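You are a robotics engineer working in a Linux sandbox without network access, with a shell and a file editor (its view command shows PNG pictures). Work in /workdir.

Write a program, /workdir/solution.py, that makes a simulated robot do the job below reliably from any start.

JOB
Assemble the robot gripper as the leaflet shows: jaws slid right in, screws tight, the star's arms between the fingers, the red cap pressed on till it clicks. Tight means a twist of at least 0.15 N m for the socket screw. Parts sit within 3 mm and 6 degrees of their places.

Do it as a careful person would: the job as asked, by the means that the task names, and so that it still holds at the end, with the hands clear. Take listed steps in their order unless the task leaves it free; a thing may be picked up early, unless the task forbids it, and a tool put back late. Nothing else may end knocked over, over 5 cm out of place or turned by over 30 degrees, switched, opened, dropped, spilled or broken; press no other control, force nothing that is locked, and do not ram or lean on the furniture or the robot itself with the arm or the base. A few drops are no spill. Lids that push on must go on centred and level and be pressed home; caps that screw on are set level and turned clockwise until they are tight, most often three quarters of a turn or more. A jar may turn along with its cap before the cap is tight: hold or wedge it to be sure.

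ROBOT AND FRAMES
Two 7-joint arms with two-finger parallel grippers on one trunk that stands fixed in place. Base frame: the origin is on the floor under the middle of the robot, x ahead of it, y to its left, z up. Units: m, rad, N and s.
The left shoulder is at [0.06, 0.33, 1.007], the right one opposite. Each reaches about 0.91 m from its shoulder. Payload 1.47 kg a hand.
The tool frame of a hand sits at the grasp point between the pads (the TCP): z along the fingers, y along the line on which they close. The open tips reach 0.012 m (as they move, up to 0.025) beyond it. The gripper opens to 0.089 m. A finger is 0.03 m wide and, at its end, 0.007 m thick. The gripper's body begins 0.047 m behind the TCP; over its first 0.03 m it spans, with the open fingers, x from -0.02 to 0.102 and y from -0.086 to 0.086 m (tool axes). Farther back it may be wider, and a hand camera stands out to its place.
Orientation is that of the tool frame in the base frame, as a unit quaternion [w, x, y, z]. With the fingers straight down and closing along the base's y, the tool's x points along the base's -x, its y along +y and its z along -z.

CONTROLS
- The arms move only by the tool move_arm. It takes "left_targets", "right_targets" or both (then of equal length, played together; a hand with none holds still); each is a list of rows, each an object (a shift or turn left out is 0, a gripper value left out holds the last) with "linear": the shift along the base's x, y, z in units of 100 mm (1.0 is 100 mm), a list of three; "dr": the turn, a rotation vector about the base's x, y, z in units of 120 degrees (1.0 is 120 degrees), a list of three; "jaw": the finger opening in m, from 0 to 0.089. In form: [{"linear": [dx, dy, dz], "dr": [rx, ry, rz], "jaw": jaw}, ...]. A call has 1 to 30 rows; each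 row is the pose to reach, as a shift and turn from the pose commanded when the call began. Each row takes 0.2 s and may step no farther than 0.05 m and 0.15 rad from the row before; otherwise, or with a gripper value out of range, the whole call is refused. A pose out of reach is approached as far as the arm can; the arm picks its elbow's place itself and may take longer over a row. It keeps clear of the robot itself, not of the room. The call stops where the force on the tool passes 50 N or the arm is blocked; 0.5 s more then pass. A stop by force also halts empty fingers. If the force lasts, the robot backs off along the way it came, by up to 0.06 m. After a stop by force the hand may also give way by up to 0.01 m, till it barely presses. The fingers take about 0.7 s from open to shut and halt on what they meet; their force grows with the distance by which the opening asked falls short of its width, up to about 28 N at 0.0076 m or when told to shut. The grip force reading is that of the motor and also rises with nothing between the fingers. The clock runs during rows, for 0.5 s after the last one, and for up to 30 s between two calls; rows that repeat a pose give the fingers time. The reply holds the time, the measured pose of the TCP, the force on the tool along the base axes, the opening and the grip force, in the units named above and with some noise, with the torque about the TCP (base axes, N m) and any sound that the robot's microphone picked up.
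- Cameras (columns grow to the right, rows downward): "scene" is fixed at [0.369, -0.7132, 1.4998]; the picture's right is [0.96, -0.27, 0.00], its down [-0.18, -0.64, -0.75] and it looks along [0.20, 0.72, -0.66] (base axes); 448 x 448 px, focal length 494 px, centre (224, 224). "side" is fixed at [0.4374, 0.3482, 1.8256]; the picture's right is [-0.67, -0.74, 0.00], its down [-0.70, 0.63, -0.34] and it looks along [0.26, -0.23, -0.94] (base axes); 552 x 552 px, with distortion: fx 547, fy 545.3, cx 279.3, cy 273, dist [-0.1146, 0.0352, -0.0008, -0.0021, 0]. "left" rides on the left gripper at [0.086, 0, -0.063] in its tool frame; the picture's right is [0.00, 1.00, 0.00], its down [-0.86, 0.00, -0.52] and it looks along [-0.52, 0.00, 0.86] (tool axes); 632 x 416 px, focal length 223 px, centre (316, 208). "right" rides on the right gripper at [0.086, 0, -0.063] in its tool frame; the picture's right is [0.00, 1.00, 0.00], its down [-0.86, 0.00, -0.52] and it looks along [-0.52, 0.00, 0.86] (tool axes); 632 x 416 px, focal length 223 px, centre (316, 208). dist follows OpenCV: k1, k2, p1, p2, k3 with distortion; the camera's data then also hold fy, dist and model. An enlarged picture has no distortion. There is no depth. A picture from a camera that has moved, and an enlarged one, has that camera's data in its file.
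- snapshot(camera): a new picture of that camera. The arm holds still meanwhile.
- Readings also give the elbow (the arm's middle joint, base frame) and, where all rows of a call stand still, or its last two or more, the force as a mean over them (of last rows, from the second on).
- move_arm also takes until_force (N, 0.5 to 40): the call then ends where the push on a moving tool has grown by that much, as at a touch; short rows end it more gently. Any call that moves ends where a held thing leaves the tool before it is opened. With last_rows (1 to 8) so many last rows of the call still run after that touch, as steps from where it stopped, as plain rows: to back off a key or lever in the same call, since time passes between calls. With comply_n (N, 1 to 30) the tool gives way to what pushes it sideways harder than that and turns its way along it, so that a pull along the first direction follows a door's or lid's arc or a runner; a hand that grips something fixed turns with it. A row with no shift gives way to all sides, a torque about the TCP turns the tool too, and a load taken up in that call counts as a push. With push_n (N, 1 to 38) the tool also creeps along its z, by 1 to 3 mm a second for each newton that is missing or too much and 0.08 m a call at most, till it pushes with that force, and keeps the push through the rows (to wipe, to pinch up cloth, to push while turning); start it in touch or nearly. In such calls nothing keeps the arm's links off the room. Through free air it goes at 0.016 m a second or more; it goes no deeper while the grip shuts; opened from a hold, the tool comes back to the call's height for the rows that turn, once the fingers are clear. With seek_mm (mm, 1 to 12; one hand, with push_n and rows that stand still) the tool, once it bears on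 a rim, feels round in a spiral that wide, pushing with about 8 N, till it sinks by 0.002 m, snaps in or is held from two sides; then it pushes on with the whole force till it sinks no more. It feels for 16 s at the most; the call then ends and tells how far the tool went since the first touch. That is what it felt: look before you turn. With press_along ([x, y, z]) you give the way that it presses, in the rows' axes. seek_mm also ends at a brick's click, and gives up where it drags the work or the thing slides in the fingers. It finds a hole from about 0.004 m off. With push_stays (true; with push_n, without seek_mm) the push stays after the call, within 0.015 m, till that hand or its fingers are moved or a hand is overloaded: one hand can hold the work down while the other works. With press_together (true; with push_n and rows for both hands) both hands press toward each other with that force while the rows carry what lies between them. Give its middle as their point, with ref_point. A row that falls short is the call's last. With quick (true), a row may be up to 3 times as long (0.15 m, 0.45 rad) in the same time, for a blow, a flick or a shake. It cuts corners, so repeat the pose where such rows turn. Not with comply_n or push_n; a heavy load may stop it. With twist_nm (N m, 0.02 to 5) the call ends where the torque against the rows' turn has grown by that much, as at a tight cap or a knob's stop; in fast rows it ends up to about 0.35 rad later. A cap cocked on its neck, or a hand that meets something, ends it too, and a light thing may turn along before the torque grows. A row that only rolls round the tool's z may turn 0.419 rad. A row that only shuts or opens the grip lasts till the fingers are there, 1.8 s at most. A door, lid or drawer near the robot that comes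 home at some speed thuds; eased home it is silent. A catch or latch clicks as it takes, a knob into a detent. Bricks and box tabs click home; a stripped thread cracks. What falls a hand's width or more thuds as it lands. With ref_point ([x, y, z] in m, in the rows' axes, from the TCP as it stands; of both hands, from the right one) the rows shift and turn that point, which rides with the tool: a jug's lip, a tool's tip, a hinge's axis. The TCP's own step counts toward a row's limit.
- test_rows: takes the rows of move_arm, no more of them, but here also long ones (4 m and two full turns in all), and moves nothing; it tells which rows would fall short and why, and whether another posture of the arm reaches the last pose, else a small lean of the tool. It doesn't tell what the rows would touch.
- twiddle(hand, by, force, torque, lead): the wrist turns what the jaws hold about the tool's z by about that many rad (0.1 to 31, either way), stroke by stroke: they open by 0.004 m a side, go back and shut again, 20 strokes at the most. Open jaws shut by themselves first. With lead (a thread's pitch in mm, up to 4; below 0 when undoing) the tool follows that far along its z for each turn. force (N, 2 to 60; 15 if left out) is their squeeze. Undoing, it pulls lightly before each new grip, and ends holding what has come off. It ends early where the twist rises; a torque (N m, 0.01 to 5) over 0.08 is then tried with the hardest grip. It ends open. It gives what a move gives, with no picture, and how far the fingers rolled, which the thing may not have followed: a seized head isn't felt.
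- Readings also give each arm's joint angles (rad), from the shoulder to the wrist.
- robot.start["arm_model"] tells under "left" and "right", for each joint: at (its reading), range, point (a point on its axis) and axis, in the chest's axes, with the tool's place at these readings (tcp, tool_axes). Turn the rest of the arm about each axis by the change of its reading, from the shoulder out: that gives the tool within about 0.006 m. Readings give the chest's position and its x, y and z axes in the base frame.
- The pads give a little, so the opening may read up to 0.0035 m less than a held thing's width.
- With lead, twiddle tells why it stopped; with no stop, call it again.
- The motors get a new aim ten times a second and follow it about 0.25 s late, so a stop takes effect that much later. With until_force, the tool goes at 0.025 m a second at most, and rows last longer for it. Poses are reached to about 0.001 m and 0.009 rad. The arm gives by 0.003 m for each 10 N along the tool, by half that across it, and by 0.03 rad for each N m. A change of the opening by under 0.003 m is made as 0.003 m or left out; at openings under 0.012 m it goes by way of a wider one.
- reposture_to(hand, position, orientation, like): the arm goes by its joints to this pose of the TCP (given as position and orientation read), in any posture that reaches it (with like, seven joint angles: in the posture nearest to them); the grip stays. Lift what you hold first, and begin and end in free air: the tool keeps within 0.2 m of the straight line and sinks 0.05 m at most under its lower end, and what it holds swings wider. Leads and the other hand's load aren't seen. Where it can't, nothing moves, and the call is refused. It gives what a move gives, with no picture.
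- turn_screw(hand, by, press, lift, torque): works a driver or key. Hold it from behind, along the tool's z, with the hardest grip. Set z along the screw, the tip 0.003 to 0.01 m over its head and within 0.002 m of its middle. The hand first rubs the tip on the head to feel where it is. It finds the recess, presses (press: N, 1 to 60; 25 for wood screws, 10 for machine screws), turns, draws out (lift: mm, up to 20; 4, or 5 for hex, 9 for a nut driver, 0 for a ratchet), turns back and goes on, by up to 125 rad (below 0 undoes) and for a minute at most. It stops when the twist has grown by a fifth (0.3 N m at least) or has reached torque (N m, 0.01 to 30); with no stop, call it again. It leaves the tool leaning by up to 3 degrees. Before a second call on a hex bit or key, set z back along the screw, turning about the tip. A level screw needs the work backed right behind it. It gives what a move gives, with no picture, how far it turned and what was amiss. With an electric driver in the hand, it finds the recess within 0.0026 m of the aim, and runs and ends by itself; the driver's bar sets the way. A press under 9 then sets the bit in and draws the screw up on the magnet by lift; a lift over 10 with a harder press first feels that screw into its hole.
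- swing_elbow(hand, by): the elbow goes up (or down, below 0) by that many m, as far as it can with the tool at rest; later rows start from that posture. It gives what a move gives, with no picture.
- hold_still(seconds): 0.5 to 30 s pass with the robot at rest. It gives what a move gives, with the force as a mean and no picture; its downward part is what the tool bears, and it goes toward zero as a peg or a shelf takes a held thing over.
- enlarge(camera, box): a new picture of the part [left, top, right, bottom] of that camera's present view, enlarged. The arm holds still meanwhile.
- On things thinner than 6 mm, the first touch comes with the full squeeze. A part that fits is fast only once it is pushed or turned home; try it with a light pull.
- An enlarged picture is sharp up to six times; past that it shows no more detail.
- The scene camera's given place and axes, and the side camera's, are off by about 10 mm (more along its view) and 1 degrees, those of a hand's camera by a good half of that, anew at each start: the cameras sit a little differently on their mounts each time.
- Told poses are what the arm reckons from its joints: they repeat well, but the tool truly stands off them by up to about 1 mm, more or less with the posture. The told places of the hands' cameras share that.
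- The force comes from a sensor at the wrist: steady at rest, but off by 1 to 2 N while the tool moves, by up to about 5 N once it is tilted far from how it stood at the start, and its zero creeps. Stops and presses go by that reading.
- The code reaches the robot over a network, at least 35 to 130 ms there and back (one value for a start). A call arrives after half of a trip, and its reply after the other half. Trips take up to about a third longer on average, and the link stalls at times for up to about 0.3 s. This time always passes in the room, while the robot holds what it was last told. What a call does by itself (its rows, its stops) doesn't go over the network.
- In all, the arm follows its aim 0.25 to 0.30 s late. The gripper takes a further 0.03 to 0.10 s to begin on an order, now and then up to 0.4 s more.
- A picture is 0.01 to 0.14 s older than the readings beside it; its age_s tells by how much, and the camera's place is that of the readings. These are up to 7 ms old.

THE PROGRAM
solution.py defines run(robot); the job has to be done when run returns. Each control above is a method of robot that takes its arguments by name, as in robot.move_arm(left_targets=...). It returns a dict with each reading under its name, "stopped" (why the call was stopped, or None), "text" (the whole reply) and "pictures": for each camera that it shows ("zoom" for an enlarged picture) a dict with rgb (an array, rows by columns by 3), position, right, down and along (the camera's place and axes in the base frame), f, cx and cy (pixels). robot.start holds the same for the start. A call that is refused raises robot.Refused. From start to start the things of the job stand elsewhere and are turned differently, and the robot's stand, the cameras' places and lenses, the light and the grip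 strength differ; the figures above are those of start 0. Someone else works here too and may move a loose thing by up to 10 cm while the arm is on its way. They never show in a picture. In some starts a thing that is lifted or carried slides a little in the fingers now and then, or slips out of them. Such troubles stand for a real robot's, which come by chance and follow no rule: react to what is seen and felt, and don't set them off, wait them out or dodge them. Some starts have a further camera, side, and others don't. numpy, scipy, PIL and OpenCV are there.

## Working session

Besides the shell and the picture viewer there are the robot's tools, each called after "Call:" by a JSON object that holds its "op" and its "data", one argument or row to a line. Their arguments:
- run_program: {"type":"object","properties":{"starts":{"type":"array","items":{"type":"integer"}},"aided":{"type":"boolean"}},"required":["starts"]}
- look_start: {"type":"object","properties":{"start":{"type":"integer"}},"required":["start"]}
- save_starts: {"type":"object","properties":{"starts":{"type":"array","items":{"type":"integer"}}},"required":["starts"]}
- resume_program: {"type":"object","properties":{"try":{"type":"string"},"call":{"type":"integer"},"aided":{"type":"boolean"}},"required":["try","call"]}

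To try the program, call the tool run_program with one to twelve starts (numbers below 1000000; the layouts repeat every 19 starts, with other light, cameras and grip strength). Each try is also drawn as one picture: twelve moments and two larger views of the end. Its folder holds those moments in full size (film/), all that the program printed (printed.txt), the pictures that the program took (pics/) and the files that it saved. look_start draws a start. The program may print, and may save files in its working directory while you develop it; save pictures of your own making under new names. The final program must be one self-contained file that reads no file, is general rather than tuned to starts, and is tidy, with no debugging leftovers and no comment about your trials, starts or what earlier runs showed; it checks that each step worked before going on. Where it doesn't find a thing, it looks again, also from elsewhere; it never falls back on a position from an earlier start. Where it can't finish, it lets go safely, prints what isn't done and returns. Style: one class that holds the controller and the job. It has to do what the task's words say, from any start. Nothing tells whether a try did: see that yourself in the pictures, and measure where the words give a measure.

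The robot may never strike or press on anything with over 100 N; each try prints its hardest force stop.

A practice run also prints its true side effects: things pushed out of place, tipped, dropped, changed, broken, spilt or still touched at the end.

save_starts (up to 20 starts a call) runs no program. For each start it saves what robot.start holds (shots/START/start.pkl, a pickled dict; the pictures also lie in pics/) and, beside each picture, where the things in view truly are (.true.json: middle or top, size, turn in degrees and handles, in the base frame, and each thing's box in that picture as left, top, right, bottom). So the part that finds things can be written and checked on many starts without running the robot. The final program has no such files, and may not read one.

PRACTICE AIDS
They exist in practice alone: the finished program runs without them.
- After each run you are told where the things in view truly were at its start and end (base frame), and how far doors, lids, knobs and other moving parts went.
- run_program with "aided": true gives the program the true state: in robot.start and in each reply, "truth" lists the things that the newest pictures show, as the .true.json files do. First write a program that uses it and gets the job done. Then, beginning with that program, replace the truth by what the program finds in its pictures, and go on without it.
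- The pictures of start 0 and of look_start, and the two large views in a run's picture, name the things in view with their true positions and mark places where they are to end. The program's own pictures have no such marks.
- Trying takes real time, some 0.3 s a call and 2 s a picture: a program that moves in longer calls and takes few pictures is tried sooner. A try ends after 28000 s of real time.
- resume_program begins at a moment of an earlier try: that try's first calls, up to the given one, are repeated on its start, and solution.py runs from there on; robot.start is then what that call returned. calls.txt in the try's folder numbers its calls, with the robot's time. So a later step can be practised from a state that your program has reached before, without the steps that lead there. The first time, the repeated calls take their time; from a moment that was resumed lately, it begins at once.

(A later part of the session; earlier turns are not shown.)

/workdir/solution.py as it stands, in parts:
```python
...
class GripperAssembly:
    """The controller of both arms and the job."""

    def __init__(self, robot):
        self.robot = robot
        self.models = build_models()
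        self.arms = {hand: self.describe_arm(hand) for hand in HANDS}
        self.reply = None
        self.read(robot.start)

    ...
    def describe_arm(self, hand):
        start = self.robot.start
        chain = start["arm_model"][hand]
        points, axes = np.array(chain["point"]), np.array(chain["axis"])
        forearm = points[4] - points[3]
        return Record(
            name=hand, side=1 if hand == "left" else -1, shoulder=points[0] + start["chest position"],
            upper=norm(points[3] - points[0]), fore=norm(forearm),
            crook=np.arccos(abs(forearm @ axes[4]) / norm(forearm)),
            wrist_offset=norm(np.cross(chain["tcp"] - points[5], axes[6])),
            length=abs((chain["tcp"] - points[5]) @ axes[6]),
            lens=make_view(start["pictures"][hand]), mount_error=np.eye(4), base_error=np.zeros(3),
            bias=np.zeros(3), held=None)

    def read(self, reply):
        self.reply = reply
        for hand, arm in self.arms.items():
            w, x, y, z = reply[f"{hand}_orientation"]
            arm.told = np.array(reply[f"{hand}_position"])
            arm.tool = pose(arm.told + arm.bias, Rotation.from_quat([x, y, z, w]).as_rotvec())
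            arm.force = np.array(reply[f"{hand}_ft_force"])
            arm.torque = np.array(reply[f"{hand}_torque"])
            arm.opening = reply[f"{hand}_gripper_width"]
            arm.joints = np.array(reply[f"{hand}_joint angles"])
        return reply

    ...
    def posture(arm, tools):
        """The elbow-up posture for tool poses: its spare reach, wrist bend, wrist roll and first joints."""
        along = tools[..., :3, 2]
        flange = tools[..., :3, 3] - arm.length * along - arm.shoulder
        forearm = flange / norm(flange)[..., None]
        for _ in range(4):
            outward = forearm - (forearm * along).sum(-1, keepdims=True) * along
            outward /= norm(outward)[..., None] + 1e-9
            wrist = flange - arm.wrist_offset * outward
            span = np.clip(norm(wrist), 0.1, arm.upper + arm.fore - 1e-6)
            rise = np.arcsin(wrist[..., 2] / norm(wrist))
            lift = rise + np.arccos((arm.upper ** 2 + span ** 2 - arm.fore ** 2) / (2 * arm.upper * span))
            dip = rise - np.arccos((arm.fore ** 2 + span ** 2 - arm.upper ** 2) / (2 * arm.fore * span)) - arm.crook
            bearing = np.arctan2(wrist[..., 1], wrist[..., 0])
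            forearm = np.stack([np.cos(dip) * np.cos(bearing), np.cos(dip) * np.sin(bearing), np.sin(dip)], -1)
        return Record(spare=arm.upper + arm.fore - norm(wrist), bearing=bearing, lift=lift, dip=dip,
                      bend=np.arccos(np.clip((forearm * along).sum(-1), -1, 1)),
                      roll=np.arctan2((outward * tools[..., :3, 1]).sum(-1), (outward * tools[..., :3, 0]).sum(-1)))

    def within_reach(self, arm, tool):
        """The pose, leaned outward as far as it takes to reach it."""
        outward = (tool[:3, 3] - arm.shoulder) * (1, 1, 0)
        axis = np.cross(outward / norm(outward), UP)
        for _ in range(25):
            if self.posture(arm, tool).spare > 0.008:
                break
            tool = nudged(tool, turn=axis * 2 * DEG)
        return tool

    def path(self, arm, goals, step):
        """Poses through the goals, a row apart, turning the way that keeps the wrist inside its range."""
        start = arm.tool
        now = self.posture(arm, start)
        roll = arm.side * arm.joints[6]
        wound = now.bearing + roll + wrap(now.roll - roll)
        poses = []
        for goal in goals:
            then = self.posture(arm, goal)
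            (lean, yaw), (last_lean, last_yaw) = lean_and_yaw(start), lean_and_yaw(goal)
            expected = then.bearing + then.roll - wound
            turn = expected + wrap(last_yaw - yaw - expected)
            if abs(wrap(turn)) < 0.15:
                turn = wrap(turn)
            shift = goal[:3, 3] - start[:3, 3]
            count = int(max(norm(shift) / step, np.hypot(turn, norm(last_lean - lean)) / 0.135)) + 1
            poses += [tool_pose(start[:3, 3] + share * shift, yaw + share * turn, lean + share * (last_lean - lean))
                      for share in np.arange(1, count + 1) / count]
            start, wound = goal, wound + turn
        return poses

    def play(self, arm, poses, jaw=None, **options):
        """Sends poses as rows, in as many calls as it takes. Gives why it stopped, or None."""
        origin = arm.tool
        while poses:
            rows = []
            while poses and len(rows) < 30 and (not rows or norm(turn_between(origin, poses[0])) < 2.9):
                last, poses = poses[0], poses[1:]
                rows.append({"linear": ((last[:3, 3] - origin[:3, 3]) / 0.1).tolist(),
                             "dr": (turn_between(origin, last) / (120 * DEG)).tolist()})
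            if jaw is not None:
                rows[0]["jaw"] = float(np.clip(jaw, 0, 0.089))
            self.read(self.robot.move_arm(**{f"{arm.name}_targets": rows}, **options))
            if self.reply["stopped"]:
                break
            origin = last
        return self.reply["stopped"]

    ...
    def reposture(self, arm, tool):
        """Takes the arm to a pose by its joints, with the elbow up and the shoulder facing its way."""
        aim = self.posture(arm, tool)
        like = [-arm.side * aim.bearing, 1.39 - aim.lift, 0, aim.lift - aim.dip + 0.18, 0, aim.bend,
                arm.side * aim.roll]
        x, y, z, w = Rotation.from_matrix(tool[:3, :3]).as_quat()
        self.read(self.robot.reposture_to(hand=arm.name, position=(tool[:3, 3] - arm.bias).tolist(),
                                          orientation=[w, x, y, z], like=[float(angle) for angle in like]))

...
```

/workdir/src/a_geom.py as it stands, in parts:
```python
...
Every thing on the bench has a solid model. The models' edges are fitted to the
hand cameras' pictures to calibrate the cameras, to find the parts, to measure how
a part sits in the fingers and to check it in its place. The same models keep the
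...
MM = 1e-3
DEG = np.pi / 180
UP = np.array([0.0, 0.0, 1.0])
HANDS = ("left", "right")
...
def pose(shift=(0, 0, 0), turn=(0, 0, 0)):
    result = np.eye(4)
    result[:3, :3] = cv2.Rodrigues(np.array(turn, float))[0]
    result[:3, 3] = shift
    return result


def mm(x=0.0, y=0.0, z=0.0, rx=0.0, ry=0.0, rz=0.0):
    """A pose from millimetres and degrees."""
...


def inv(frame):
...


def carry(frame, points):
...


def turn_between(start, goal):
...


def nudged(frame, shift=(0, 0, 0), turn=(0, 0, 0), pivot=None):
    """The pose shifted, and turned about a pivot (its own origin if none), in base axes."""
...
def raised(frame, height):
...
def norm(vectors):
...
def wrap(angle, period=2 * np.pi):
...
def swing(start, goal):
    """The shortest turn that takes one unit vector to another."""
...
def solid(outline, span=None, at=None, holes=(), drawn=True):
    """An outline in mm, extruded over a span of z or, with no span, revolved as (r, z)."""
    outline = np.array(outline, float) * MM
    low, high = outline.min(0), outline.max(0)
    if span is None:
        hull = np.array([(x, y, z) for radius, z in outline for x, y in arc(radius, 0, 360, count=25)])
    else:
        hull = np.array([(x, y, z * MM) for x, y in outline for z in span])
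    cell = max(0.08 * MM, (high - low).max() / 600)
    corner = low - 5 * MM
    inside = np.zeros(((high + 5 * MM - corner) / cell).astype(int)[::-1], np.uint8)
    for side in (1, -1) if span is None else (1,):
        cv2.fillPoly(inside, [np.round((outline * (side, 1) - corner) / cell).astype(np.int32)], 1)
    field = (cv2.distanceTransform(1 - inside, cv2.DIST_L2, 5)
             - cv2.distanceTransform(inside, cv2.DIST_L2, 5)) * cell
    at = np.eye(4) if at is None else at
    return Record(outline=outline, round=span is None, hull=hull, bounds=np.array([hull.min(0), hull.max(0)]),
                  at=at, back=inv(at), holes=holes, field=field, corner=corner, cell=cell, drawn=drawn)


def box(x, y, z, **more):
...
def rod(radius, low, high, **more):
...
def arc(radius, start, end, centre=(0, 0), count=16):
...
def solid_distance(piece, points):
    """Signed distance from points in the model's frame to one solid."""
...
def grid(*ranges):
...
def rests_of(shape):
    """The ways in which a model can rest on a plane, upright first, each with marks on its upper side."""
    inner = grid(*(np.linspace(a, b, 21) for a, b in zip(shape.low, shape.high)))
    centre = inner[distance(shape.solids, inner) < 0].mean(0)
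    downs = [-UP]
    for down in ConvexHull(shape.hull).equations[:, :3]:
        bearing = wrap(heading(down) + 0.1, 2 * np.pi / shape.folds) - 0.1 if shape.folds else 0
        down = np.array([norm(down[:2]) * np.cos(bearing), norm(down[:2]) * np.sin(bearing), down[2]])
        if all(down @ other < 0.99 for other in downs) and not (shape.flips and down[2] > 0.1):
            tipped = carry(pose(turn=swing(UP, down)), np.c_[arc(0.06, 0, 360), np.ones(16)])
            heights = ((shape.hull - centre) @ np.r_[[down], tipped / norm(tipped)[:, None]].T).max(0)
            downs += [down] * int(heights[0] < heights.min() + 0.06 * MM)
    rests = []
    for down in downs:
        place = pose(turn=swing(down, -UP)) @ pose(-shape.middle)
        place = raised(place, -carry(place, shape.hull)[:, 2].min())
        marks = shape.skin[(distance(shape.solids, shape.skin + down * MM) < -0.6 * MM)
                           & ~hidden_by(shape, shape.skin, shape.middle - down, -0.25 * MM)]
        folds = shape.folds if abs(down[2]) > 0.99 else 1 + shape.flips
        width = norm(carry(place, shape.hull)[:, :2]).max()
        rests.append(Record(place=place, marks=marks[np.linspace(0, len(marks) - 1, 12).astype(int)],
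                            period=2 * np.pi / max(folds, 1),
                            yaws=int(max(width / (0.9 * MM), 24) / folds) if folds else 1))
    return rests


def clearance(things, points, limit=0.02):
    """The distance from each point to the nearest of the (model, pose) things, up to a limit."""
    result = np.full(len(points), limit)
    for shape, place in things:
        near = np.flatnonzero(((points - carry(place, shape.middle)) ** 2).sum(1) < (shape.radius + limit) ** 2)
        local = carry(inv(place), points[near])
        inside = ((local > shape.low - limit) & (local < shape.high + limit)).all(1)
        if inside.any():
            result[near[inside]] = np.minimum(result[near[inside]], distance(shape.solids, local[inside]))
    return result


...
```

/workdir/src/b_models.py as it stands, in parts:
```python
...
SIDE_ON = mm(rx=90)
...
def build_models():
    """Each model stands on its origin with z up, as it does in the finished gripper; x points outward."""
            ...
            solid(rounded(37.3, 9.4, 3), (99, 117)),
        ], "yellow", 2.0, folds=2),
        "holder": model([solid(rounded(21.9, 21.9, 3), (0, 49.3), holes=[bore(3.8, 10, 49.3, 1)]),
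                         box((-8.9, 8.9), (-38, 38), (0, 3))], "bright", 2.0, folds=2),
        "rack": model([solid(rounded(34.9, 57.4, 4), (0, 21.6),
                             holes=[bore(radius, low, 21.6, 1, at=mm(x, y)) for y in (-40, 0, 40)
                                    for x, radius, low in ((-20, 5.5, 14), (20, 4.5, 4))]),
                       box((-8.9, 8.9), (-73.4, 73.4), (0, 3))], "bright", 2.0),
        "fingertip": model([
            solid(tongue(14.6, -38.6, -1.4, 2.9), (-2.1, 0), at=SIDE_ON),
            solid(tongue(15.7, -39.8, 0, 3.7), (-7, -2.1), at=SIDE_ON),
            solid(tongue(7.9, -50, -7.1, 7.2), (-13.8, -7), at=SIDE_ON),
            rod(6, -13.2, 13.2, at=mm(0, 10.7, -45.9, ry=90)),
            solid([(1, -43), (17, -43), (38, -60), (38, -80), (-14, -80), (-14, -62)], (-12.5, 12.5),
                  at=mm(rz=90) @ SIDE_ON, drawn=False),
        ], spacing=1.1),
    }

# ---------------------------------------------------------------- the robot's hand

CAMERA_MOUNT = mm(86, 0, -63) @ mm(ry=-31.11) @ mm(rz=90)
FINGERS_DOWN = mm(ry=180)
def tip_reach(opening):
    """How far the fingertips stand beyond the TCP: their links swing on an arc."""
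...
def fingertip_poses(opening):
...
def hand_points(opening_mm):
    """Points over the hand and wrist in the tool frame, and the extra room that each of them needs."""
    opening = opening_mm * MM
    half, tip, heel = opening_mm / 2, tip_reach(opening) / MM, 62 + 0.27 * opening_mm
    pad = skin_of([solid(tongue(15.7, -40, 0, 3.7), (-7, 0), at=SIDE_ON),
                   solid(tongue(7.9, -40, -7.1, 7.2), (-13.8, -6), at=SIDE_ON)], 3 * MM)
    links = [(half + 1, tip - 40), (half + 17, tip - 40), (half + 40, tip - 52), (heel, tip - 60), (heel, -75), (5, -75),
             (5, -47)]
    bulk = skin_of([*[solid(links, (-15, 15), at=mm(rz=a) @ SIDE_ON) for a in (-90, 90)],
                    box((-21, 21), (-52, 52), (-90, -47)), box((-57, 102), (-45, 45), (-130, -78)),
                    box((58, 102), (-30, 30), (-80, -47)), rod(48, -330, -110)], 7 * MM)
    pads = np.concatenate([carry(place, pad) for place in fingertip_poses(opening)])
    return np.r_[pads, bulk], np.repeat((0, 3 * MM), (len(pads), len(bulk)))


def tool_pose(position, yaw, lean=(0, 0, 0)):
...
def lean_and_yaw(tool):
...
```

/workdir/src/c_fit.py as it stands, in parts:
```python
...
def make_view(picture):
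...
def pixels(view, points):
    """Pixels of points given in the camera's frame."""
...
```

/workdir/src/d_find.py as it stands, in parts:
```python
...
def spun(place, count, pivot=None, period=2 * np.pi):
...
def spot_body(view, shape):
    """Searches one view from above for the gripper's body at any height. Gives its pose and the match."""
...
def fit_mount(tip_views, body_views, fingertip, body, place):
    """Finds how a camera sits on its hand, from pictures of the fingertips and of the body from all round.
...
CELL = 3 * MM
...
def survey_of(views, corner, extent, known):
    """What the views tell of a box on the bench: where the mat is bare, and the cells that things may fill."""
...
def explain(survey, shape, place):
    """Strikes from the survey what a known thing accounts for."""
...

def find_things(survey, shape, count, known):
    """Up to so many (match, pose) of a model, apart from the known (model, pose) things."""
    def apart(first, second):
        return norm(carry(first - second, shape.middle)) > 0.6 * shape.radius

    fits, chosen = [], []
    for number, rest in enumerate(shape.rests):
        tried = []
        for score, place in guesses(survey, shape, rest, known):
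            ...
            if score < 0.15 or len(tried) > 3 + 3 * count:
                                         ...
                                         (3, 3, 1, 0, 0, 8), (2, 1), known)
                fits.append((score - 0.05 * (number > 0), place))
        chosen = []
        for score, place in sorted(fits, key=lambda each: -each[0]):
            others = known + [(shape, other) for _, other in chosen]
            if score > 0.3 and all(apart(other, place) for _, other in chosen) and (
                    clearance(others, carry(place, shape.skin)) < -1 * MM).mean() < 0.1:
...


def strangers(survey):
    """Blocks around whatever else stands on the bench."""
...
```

View /workdir/v/a.png

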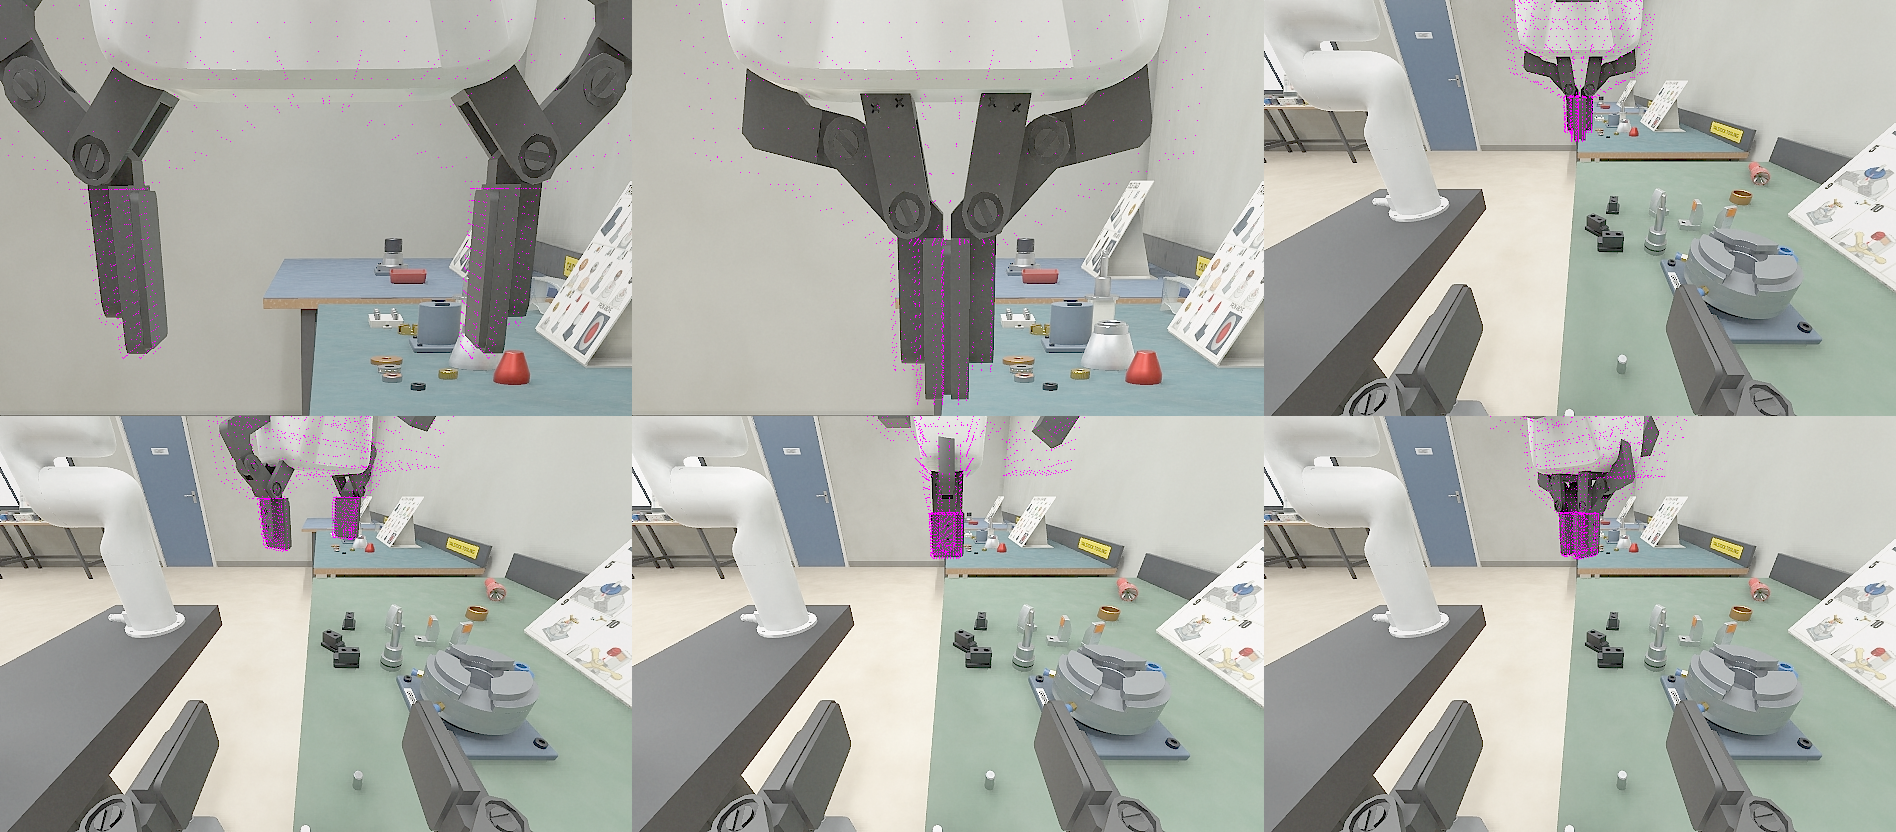

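```bash
cd /workdir && python3 - <<'E'
s=open('src/b_models.py').read()
s=s.replace('''box((-21, 21), (-52, 52), (-90, -47)), box((-57, 102), (-45, 45), (-130, -78)),
                    box((58, 102), (-30, 30), (-80, -47)), rod(48, -330, -110)], 7 * MM)''','''solid([(-22, -47), (22, -47), (40, -75), (70, -75), (70, -52), (112, -52), (112, -130),
                           (-57, -130), (-57, -78), (-40, -75)], (-52, 52), at=SIDE_ON),
                    rod(48, -330, -110)], 8 * MM)''')
s=s.replace('''# ---------------------------------------------------------------- the robot's hand
''','''# Opposite faces to grip by: their turn about z from facing along y, the width between them, the
# middle of that width, and the faces' extent across and along z.
GRIP_FACES = {
    "sleeve": [(0, 47.2, 0, (0, 0), (1, 23.5))],
    "piston": [(0, 13.9, 0, (0, 0), (45, 87)), (0, 37.7, 0, (0, 0), (1, 22))],
    "jaw": [(0, 19.8, 0, (-13, 22), (9, 30.5)), (90, 37.9, 4.5, (-9, 9), (19, 30.5)), (90, 46.9, 0, (-8, 8), (0, 17))],
    "cover": [(0, 24, 0, (0, 0), (3, 14))],
    "dowel": [(0, 10, 0, (0, 0), (1, 21))],
    "finger": [(0, 23.8, 0, (3, 14), (2, 60)), (90, 39.6, 0.2, (-11, 11), (0, 12.5))],
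    "screw": [(0, 13, 0, (0, 0), (20, 27.5))],
    "star": [(0, 20.2, 0, (0, 0), (4, 13.5))],
    "cap": [(0, 20, 0, (0, 0), (0, 12.8))],
    "key": [(0, 18.8, 0, (-12, 12), (101, 115))],
}


# ---------------------------------------------------------------- the robot's hand
''')
s+='''

def grasps_of(shape, faces):
    """Ways to hold a model: the tool's pose in the model's frame, the width, and how poor the hold is."""
    grasps = []
    pitches = [*range(-165, 181, 15), -22, -8, 8, 22]
    for (turn, width, middle, across, heights), pitch in itertools.product(faces, pitches):
        if shape.folds == 0 and pitch < 0:
            continue
        frame = mm(x=middle, rz=turn)
        tool = frame @ FINGERS_DOWN @ mm(ry=pitch)
        face = carry(inv(tool) @ frame, grid(np.linspace(*across, 9), [0], np.linspace(*heights, 61)) * MM) / MM
        pads = hand_points(round(width + 2))[0][::3]
        pads = pads[pads[:, 2] > -0.06]
        for depth, offset in itertools.product((5, 6.5, 8, 10, 13, 18, 28), (0, -3.5, 3.5, -7, 7, -10, 10)):
            tip = face[:, 2].min() + depth
            covered = face[face[:, 2] < tip - 1]
            centre = covered[:, 0].mean() + offset
            contact = covered[abs(covered[:, 0] - centre) < 13.5]
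            length = norm(np.ptp(contact, axis=0))
            held = tool @ pose((centre * MM, 0, tip * MM - tip_reach(width * MM)))
            if length < 3.5 or tip > face[:, 2].max() + 5 or any(
                    clearance([(shape, inv(held @ mm(z=-back)))], pads, MM).min() < 0.4 * MM for back in (0, 12)):
                continue
            cost = (5 / length) ** 2 + 3 / length + 0.4 * (offset / 10) ** 2
            grasps += [Record(tool=held @ mm(rz=side), width=width * MM, depth=depth * MM, cost=cost)
                       for side in (0, 180)]
    return grasps


def alike(shape, place, count=24):
    """The poses in which a model looks just as in this one."""
    folds = shape.folds or count
    flips = [np.eye(4), nudged(np.eye(4), turn=(0, np.pi, 0), pivot=shape.middle)][:1 + shape.flips]
    return [place @ mm(rz=360 * k / folds) @ flip for flip in flips for k in range(folds)]


@functools.lru_cache(maxsize=None)
def hand_corners(opening_mm):
    """The few points of the hand that are the first to meet something."""
    opening = opening_mm * MM
    pad = np.r_[grid([-15.7, 15.7], [0.5, 7], [-3.5, -20]), grid([-12, -4, 4, 12], [0.5, 7], [0]),
                grid([-5, 5], [13.8], [-9]), grid([-15, 15], [17], [-42]), grid([0], [40], [-52])] * MM
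    return np.concatenate([carry(place, pad) for place in fingertip_poses(opening)]
                          + [grid([-22, 22, 112], [-40, 0, 40], [-50]) * MM, grid([-50], [0], [-85, -150]) * MM])
'''
open('src/b_models.py','w').write(s)
s=open('src/a_geom.py').read()
a=s.index("        inside = ((local > shape.low"); b=s.index("    return result\n",a)
s=s[:a]+'''        for piece in shape.solids if len(near) else ():
            close = np.arange(len(near))
            for axis in (2, 1, 0):
                close = close[abs(local[close, axis] - piece.middle[axis]) < piece.half[axis] + limit]
            if len(close):
                result[near[close]] = np.minimum(result[near[close]], solid_distance(piece, local[close]))
'''+s[b:]
s=s.replace('''    at = np.eye(4) if at is None else at
''','''    at = np.eye(4) if at is None else at
    low, high = carry(at, hull).min(0), carry(at, hull).max(0)
''').replace('''                  at=at, back=inv(at), holes=holes, field=field, corner=corner, cell=cell, drawn=drawn)''','''                  at=at, back=inv(at), middle=(low + high) / 2, half=(high - low) / 2, holes=holes,
                  field=field, corner=corner, cell=cell, drawn=drawn)''')
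s=s.replace('''    result = np.full(len(points), limit)
    for shape, place in things:
        near = np.flatnonzero(((points - carry(place, shape.middle)) ** 2).sum(1) < (shape.radius + limit) ** 2)
''','''    result = np.full(len(points), limit)
    columns = np.ascontiguousarray(points.T)
    for shape, place in things:
        middle, reach = carry(place, shape.middle), shape.radius + limit
        near = np.flatnonzero(abs(columns[1] - middle[1]) < reach)
        near = near[abs(columns[0, near] - middle[0]) < reach]
''')
open('src/a_geom.py','w').write(s)
s=open('src/d_find.py').read()
s=s.replace('''                fits.append((score - 0.05 * (number > 0), place))
''','''                fits.append((score + 0.25 * novelty(survey, carry(place, rest.marks)) - 0.05 * (number > 0), place))
''').replace("if score > 0.3 and all","if score > 0.36 and all")
s=s.replace('''def find_things(''','''def novelty(survey, points):
    """The share of views in which something shows at the points that no known thing accounts for."""
    share = np.zeros(survey.size, np.float32)
    share[tuple(survey.cells.T)] = survey.unexplained[..., 1].sum(0) / np.maximum(survey.votes[:, 0], 1)
    return ndimage.map_coordinates(share, (points - survey.corner).T / CELL, order=0).mean()


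def find_things(''')
open('src/d_find.py','w').write(s)
E
cat > src/e_motion.py <<'E'


# ---------------------------------------------------------------- the job

STOCK = {"rack": 1, "holder": 1, "key": 1, "star": 1, "piston": 1, "finger": 3, "jaw": 3, "sleeve": 1, "cover": 1,
         "cap": 1, "screw": 3, "dowel": 3}
OVERHEAD = 1.06
OVERHEAD_LEAN = (0, -15 * DEG, 0)


class GripperAssembly:
    """The controller of both arms and the job."""

    def __init__(self, robot):
        self.robot = robot
        self.models = build_models()
        self.grasps = {}
        self.arms = {hand: self.describe_arm(hand) for hand in HANDS}
        self.things = []
        self.clutter = []
        self.body = self.bench = self.survey = self.reply = self.working = None
        self.read(robot.start)

    # ------------------------------------------------------------ arms

    def describe_arm(self, hand):
        start = self.robot.start
        chain = start["arm_model"][hand]
        points, axes = np.array(chain["point"]), np.array(chain["axis"])
        forearm = points[4] - points[3]
        side = 1 if hand == "left" else -1
        return Record(
            name=hand, side=side, shoulder=points[0] + start["chest position"],
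            upper=norm(points[3] - points[0]), fore=norm(forearm),
            crook=np.arccos(abs(forearm @ axes[4]) / norm(forearm)),
            wrist_offset=norm(np.cross(chain["tcp"] - points[5], axes[6])),
            length=abs((chain["tcp"] - points[5]) @ axes[6]),
            park=tool_pose((0.42, 0.48 * side, OVERHEAD), np.pi, OVERHEAD_LEAN),
            lens=make_view(start["pictures"][hand]), mount_error=np.eye(4), base_error=np.zeros(3),
            bias=np.zeros(3), held=None, grip=None)

    def read(self, reply):
        self.reply = reply
        for hand, arm in self.arms.items():
            w, x, y, z = reply[f"{hand}_orientation"]
            arm.told = np.array(reply[f"{hand}_position"])
            arm.tool = pose(arm.told + arm.bias, Rotation.from_quat([x, y, z, w]).as_rotvec())
            arm.force = np.array(reply[f"{hand}_ft_force"])
            arm.torque = np.array(reply[f"{hand}_torque"])
            arm.opening = reply[f"{hand}_gripper_width"]
            arm.joints = np.array(reply[f"{hand}_joint angles"])
        return reply

    @staticmethod
    def posture(arm, tools):
        """The elbow-up posture for tool poses: its spare reach, wrist bend, wrist roll and first joints."""
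        along = tools[..., :3, 2]
        flange = tools[..., :3, 3] - arm.length * along - arm.shoulder
        forearm = flange / norm(flange)[..., None]
        for _ in range(4):
            outward = forearm - (forearm * along).sum(-1, keepdims=True) * along
            outward /= norm(outward)[..., None] + 1e-9
            wrist = flange - arm.wrist_offset * outward
            span = np.clip(norm(wrist), 0.1, arm.upper + arm.fore - 1e-6)
            rise = np.arcsin(wrist[..., 2] / norm(wrist))
            lift = rise + np.arccos((arm.upper ** 2 + span ** 2 - arm.fore ** 2) / (2 * arm.upper * span))
            dip = rise - np.arccos((arm.fore ** 2 + span ** 2 - arm.upper ** 2) / (2 * arm.fore * span)) - arm.crook
            bearing = np.arctan2(wrist[..., 1], wrist[..., 0])
            forearm = np.stack([np.cos(dip) * np.cos(bearing), np.cos(dip) * np.sin(bearing), np.sin(dip)], -1)
        return Record(spare=arm.upper + arm.fore - norm(wrist), bearing=bearing, lift=lift, dip=dip,
                      ahead=wrist[..., 0], bend=np.arccos(np.clip((forearm * along).sum(-1), -1, 1)),
                      roll=np.arctan2((outward * tools[..., :3, 1]).sum(-1), (outward * tools[..., :3, 0]).sum(-1)))

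    def strain(self, arm, tools):
        """How awkward tool poses are for an arm; infinite where it can't take them."""
        aim = self.posture(arm, tools)
        cost = (0.5 * np.exp((0.007 - aim.spare) / 0.008) + 0.03 * aim.roll ** 2 + np.exp((0.45 - aim.bend) / 0.12)
                + 0.2 * aim.bearing ** 2)
        return np.where((aim.spare > 0.007) & (abs(aim.roll) < 2.75) & (aim.bend > 0.45) & (aim.bend < 1.9)
                        & (aim.ahead > 0.12), cost, np.inf)

    def within_reach(self, arm, tool):
        """The pose, leaned outward as far as it takes to reach it."""
        outward = (tool[:3, 3] - arm.shoulder) * (1, 1, 0)
        axis = np.cross(outward / norm(outward), UP)
        for _ in range(25):
            if self.posture(arm, tool).spare > 0.006:
                break
            tool = nudged(tool, turn=axis * 2 * DEG)
        return tool

    def path(self, arm, goals, step):
        """Poses through the goals, a row apart, turning the way that keeps the wrist inside its range."""
        start = arm.tool
        now = self.posture(arm, start)
        roll = arm.side * arm.joints[6]
        wound = now.bearing + roll + wrap(now.roll - roll)
        poses = []
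        for goal in goals:
            then = self.posture(arm, goal)
            (lean, yaw), (last_lean, last_yaw) = lean_and_yaw(start), lean_and_yaw(goal)
            expected = then.bearing + then.roll - wound
            turn = expected + wrap(last_yaw - yaw - expected)
            if abs(wrap(turn)) < 0.15:
                turn = wrap(turn)
            shift = goal[:3, 3] - start[:3, 3]
            count = int(max(norm(shift) / step, np.hypot(turn, norm(last_lean - lean)) / 0.135)) + 1
            poses += [tool_pose(start[:3, 3] + share * shift, yaw + share * turn, lean + share * (last_lean - lean))
                      for share in np.arange(1, count + 1) / count]
            start, wound = goal, wound + turn
        return poses

    def play(self, arm, poses, jaw=None, **options):
        """Sends poses as rows, in as many calls as it takes. Gives why it stopped, or None."""
        origin = arm.tool
        while poses:
            rows = []
            while poses and len(rows) < 30 and (not rows or norm(turn_between(origin, poses[0])) < 2.9):
                last, poses = poses[0], poses[1:]
                rows.append({"linear": ((last[:3, 3] - origin[:3, 3]) / 0.1).tolist(),
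                             "dr": (turn_between(origin, last) / (120 * DEG)).tolist()})
            if jaw is not None:
                rows[0]["jaw"] = float(np.clip(jaw, 0, 0.089))
            self.read(self.robot.move_arm(**{f"{arm.name}_targets": rows}, **options))
            if self.reply["stopped"]:
                break
            origin = last
        return self.reply["stopped"]

    def move(self, arm, *goals, step=0.045, rest=0, **options):
        poses = self.path(arm, goals, step)
        return self.play(arm, poses + poses[-1:] * rest, **options)

    def go(self, arm, *goals, **options):
        """A move that nothing should stop."""
        stopped = self.move(arm, *goals, **options)
        if stopped:
            raise RuntimeError(f"the {arm.name} arm was stopped: {stopped}")

    def set_opening(self, arm, opening):
        self.play(arm, [arm.tool], jaw=opening)

    def reposture(self, arm, tool):
        """Takes the arm to a pose by its joints, with the elbow up and the shoulder facing its way."""
        aim = self.posture(arm, tool)
        like = [-arm.side * aim.bearing, 1.39 - aim.lift, 0, aim.lift - aim.dip + 0.18, 0, aim.bend,
                arm.side * aim.roll]
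        x, y, z, w = Rotation.from_matrix(tool[:3, :3]).as_quat()
        self.read(self.robot.reposture_to(hand=arm.name, position=(tool[:3, 3] - arm.bias).tolist(),
                                          orientation=[w, x, y, z], like=[float(angle) for angle in like]))

    def skyline(self):
        """The height over which a hand and its load pass above everything but the leaflet."""
        held = [arm.held for arm in self.arms.values()]
        return 0.012 + max(carry(thing.place, thing.shape.hull)[:, 2].max() for thing in self.things
                           if not any(thing is other for other in held))

    def aloft(self, arm, tool):
        """The pose, raised till the hand and its load are over the skyline."""
        points = hand_corners(20)
        if arm.held:
            points = np.r_[points, carry(arm.grip, arm.held.shape.hull)]
        for _ in range(2):
            tool = self.within_reach(arm, raised(tool, max(self.skyline() - carry(tool, points)[:, 2].min(), 0)))
        return tool

    def travel(self, arm, goal, rest=1):
        """Up, across and down to a pose, with the other arm out of the way."""
        if self.working not in (None, arm.name):
            other = self.arms[self.working]
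            self.travel(other, other.park, rest=0)
        self.working = arm.name
        up, over = self.aloft(arm, arm.tool), self.aloft(arm, goal)
        self.go(arm, up, up, over, over, goal, rest=rest)

    # ------------------------------------------------------------ pictures

    def calibrated(self, arm, view):
        """Sets a hand camera's view by the calibration, with the hand's own fingers as screens."""
        view.tool = pose(arm.base_error) @ view.told @ inv(CAMERA_MOUNT)
        view.camera = view.tool @ CAMERA_MOUNT @ arm.mount_error
        view.screens = [(self.models["fingertip"], view.tool @ place) for place in fingertip_poses(view.opening)]
        return view

    def look(self, arm, points):
        """A picture from the hand's camera, enlarged to the given points."""
        size = arm.lens.size
        spots = np.clip(pixels(arm.lens, carry(inv(arm.tool @ CAMERA_MOUNT @ arm.mount_error), points)), 0, size)
        half = size / 2 * np.clip(((np.ptp(spots, axis=0) + 16) / size).max(), 1 / 6, 0.95)
        middle = np.clip((spots.min(0) + spots.max(0)) / 2, half, size - half)
        frame = np.round(np.r_[middle - half, middle + half]).astype(int).tolist()
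        view = make_view(self.robot.enlarge(camera=arm.name, box=frame)["pictures"]["zoom"])
        view.opening = arm.opening
        arm.tool = self.calibrated(arm, view).tool
        arm.bias = view.tool[:3, 3] - arm.told
        return view

    def look_down(self, arm, x, y):
        """A wide view of the bench from high above a spot."""
        tool = self.within_reach(arm, tool_pose((np.clip(x - 0.04, 0.36, 0.76), y, OVERHEAD), np.pi, OVERHEAD_LEAN))
        if self.things:
            self.travel(arm, tool)
        else:
            self.go(arm, tool, rest=1)
        return self.look(arm, carry(arm.tool @ CAMERA_MOUNT, np.array([[-0.9, -0.9, 1], [0.9, 0.25, 1]])))

    def shift_frame(self, arm, shift, views=()):
        """Corrects where the hand is taken to be: the arm's own reckoning errs a little with its posture."""
        arm.base_error, arm.bias, arm.tool = arm.base_error + shift, arm.bias + shift, pose(shift) @ arm.tool
        for view in views:
            self.calibrated(arm, view)
E
cat > src/f_survey.py <<'E'

    # ------------------------------------------------------------ finding things

    def scene(self, *but):
        """All known things but the given ones, as (model, pose)."""
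        return self.clutter + [(thing.shape, thing.place) for thing in self.things
                               if not any(thing is other for other in but)]

    def each(self, kind, fitted=None):
        return [thing for thing in self.things if thing.kind == kind and fitted in (None, thing.fitted)]

    def add(self, kind, place):
        self.things.append(Record(kind=kind, shape=self.models[kind], place=place, fitted=kind == "body"))
        return self.things[-1]

    def find_body(self):
        arm = self.arms["left"]
        self.working = arm.name
        for x, y in ((0.58, 0.1), (0.45, 0.0), (0.72, 0.0), (0.55, -0.15), (0.55, 0.3)):
            place, match = spot_body(self.look_down(arm, x, y), self.models["body"])
            self.note("body", place[:3, 3], match) #DEV
            if match > 0.45:
                self.body = self.add("body", place)
                return
        raise RuntimeError("the gripper's body is not to be seen")

    def calibrate(self):
        """Each camera looks at its own fingertips and, from all round, at the body."""
        around = carry(self.body.place, np.array([(x, y, z) for x, y in arc(0.07, 0, 360) for z in (0.04, 0.085)]))
        seen = []
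        for arm in self.arms.values():
            for start in (4.3, 4.0, 4.6):
                views = []
                for yaw in start - 1.4 * np.arange(4):
                    tool = tool_pose(self.body.place[:3, 3] + UP * 0.19, yaw * arm.side)
                    self.travel(arm, self.within_reach(arm, tool))
                    views.append(self.look(arm, around))
                    if len(views) == 2:
                        tips = [self.look(arm, carry(arm.tool, grid([-15, 15], [-28, 28], [-22, 26]) * MM))]
                        tips[0].screens = []
                arm.mount_error, place, match = fit_mount(tips, views, self.models["fingertip"], self.body.shape,
                                                          self.body.place)
                self.note("mount", arm.name, arm.mount_error[:3, 3] / MM, place[:3, 3], match) #DEV
                if match.min() > 0.45:
                    break
                arm.mount_error = np.eye(4)
            else:
                raise RuntimeError(f"the {arm.name} camera could not be calibrated")
            seen.append(place)
        self.body.place = nudged(seen[0], (seen[1] - seen[0])[:3, 3] / 2, turn_between(*seen) / 2)
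        self.bench = self.body.place[2, 3]
        for arm, place in zip(self.arms.values(), seen):
            self.shift_frame(arm, (self.body.place - place)[:3, 3])

    def take_stock(self, offset=0.0):
        """Looks over the whole bench and finds anew everything that isn't fitted yet."""
        middle, views = self.body.place[:3, 3], []
        for arm in sorted(self.arms.values(), key=lambda arm: arm.name != self.working):
            spots = [(-0.02, 0.05), (0.17, 0.13), (0.0, 0.27), (-0.17, 0.14), (-0.15, 0.42), (0.15, 0.42)]
            for x, y in spots if arm.name == self.working else spots[::-1]:
                views.append(self.look_down(arm, middle[0] + x + offset, middle[1] + arm.side * (y + offset)))
        self.things = [thing for thing in self.things if thing.fitted or thing.kind in ("rack", "holder")]
        self.clutter = []
        self.survey = survey_of(views, middle - (0.36, 0.75, 0), (0.78, 1.5, 0.17), self.scene())
        self.clutter = self.survey.stands
        for kind, count in STOCK.items():
            missing = count - len(self.each(kind))
            for match, place in find_things(self.survey, self.models[kind], missing, self.scene()) if missing else ():
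                self.note("found", kind, match, place[:3, 3], place[2, 2]) #DEV
                explain(self.survey, self.add(kind, place).shape, place)
        self.clutter = self.clutter + strangers(self.survey)

    def free_spots(self, thing):
        """Bare places on the bench with room around them: one for both arms and one for each."""
        bare = ndimage.binary_erosion(self.survey.bare, iterations=12)
        points = self.survey.corner + np.argwhere(bare[::3, ::3, None]) * 3 * CELL
        room = clearance(self.scene(thing), points + UP * 0.02, 0.12)
        far = np.array([norm((points - arm.shoulder - (0.47, 0, 0))[:, :2]) for arm in self.arms.values()])
        both = norm(points[:, :2] - (0.5, 0))
        return [points[np.argmax(np.log(np.maximum(room - 0.03, 1e-6)) - 25 * away ** 2)] for away in (both, *far)]

    # ------------------------------------------------------------ planning grasps

    def room(self, obstacles, points):
        return np.minimum(clearance(obstacles, points, 10 * MM), points[:, 2] - self.bench)

    @staticmethod
    def crowding(there, higher):
        """The cost of having so little room at the grasp and just above it."""
        cost = np.exp(-np.maximum(there, 0) / (1.2 * MM)) + 1.5 * np.exp(-np.maximum(higher, 0) / (2.5 * MM))
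        return np.where(np.minimum(there, higher) > 0.6 * MM, cost, np.inf)

    def rough_costs(self, grasps, places, obstacles, gap):
        """By arm, grasp and place: the strain of holding a thing so. By grasp and place: its least crowding."""
        tools = np.array(places) @ np.array([grasp.tool for grasp in grasps])[:, None]
        lean = np.arccos(np.clip(-tools[..., 2, 2], -1, 1))
        fair = lean < 53 * DEG
        lifted = tools[fair]
        lifted[:, 2, 3] = self.skyline() + 0.05
        strain = np.full((2, *lean.shape), np.inf)
        for costs, arm in zip(strain, self.arms.values()):
            costs[fair] = np.maximum(self.strain(arm, tools[fair]), self.strain(arm, lifted)) + lean[fair] ** 2
        crowding = np.full(lean.shape, np.inf)
        openings = np.array([round((grasp.width + 2 * gap) / MM) for grasp in grasps])
        for opening in np.unique(openings):
            chosen = np.isfinite(strain.min(0)) & (openings == opening)[:, None]
            corners = hand_corners(int(opening))
            points = (corners @ tools[chosen][:, :3, :3].swapaxes(1, 2) + tools[chosen][:, None, :3, 3]).reshape(-1, 3)
            crowding[chosen] = self.crowding(*(self.room(obstacles, points + UP * height).reshape(-1, len(corners)).min(1)
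                                               for height in (0, 6 * MM)))
        return strain, crowding

    def exact_crowding(self, grasp, place, obstacles, gap):
        """The crowding of the whole hand, on its way in along the fingers and on its way up."""
        points, margins = hand_points(round((grasp.width + 2 * gap) / MM))
        tool = place @ grasp.tool
        before = tool @ pose(-UP * (grasp.depth + 0.01))
        way = [raised(tool, height * MM) for height in (0, 6, 25, 55, 90)] + [before, raised(before, 0.04)]
        room = self.room(obstacles, np.concatenate([carry(each, points) for each in way]))
        room = (room.reshape(len(way), -1) - margins).min(1)
        return self.crowding(room[0], room[1:].min())

    def plan(self, thing, seats, arm=None):
        """Chooses the arm, the grasp and where to take a thing: to one of its seats or, if no grasp serves
        both ends, to a place on the bench from which one does."""
        shape, obstacles = thing.shape, self.scene(thing)
        if thing.kind not in self.grasps:
            self.grasps[thing.kind] = grasps_of(shape, GRIP_FACES[thing.kind])
        grasps, arms = self.grasps[thing.kind], list(self.arms.values())
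        holds = np.array([grasp.cost for grasp in grasps])
        starts = alike(shape, thing.place)
        ends = [(seat, place) for seat in seats for place in alike(shape, seat.let_go)]
        end_strain, end_crowding = self.rough_costs(grasps, [place for _, place in ends], obstacles, 2.5 * MM)
        best = Record(cost=np.inf)
        for gap, by_stages in ((5 * MM, False), (2.5 * MM, False), (4 * MM, True), (2 * MM, False)):
            if by_stages:
                stops = [pose(spot) @ place for spot in self.free_spots(thing) for rest in shape.rests
                         for place in spun(rest.place, 12, np.zeros(3)) if rest.steady]
                strain, crowding = self.rough_costs(grasps, stops, obstacles, 5 * MM)
                direct = onward = (end_strain + end_crowding).min(2)
                for _ in range(3):
                    later = (strain + crowding + (holds + onward)[..., None]).min((0, 1)) + 1
                    onward = np.minimum(direct, (strain + crowding + later).min(2))
                ends = ends + [(None, place) for place in stops]
                end_strain, end_crowding = np.dstack([end_strain, strain + later]), np.hstack([end_crowding, crowding])
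            strain, crowding = self.rough_costs(grasps, starts, obstacles, gap)
            extra = holds + 1.5 * MM / gap + np.array([[0.5 * (arm is not None and each is not arm)] for each in arms])
            exact = set()
            while len(exact) < 1200:
                costs = extra + (strain + crowding).min(2) + (end_strain + end_crowding).min(2)
                a, g = np.unravel_index(costs.argmin(), costs.shape)
                s, e = (strain[a, g] + crowding[g]).argmin(), (end_strain[a, g] + end_crowding[g]).argmin()
                if costs[a, g] >= best.cost - 0.15:
                    break
                crowding[g, s] = self.exact_crowding(grasps[g], starts[s], obstacles, gap)
                if np.isfinite(crowding[g, s]):
                    end_crowding[g, e] = self.exact_crowding(grasps[g], ends[e][1], obstacles, 2.5 * MM)
                exact.add((a, g, s, e))
                cost = extra[a, g] + strain[a, g, s] + crowding[g, s] + end_strain[a, g, e] + end_crowding[g, e]
                if cost < best.cost:
                    best = Record(cost=cost, arm=arms[a], grasp=grasps[g], gap=gap, start=starts[s],
                                  seat=ends[e][0], end=ends[e][1])
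            self.note("  plan pass", gap, len(grasps), len(exact), best.cost) #DEV
            if best.cost < 6:
                break
        if np.isinf(best.cost):
            raise RuntimeError(f"there is no way to take hold of the {thing.kind}")
        return best
E
python3 - <<'E'
s=open('/workdir/src/a_geom.py').read()
s=s.replace('''    downs = [-UP]
    for down in''','''
    def stays(down, angle):
        tipped = carry(pose(turn=swing(UP, down)), np.c_[arc(np.sin(angle), 0, 360), np.full(16, np.cos(angle))])
        heights = ((shape.hull - centre) @ np.r_[[down], tipped].T).max(0)
        return heights[0] < heights.min() + 0.06 * MM

    downs = [-UP]
    for down in''')
a=s.index("        if all(down @ other"); b=s.index("    rests = []")
s=s[:a]+'''        if all(down @ other < 0.99 for other in downs) and not (shape.flips and down[2] > 0.1) and stays(down, 0.1):
            downs.append(down)
'''+s[b:]
s=s.replace("period=2 * np.pi / max(folds, 1),","steady=stays(down, 0.35), period=2 * np.pi / max(folds, 1),")
open('/workdir/src/a_geom.py','w').write(s)
E
```

```text
(no output)
```

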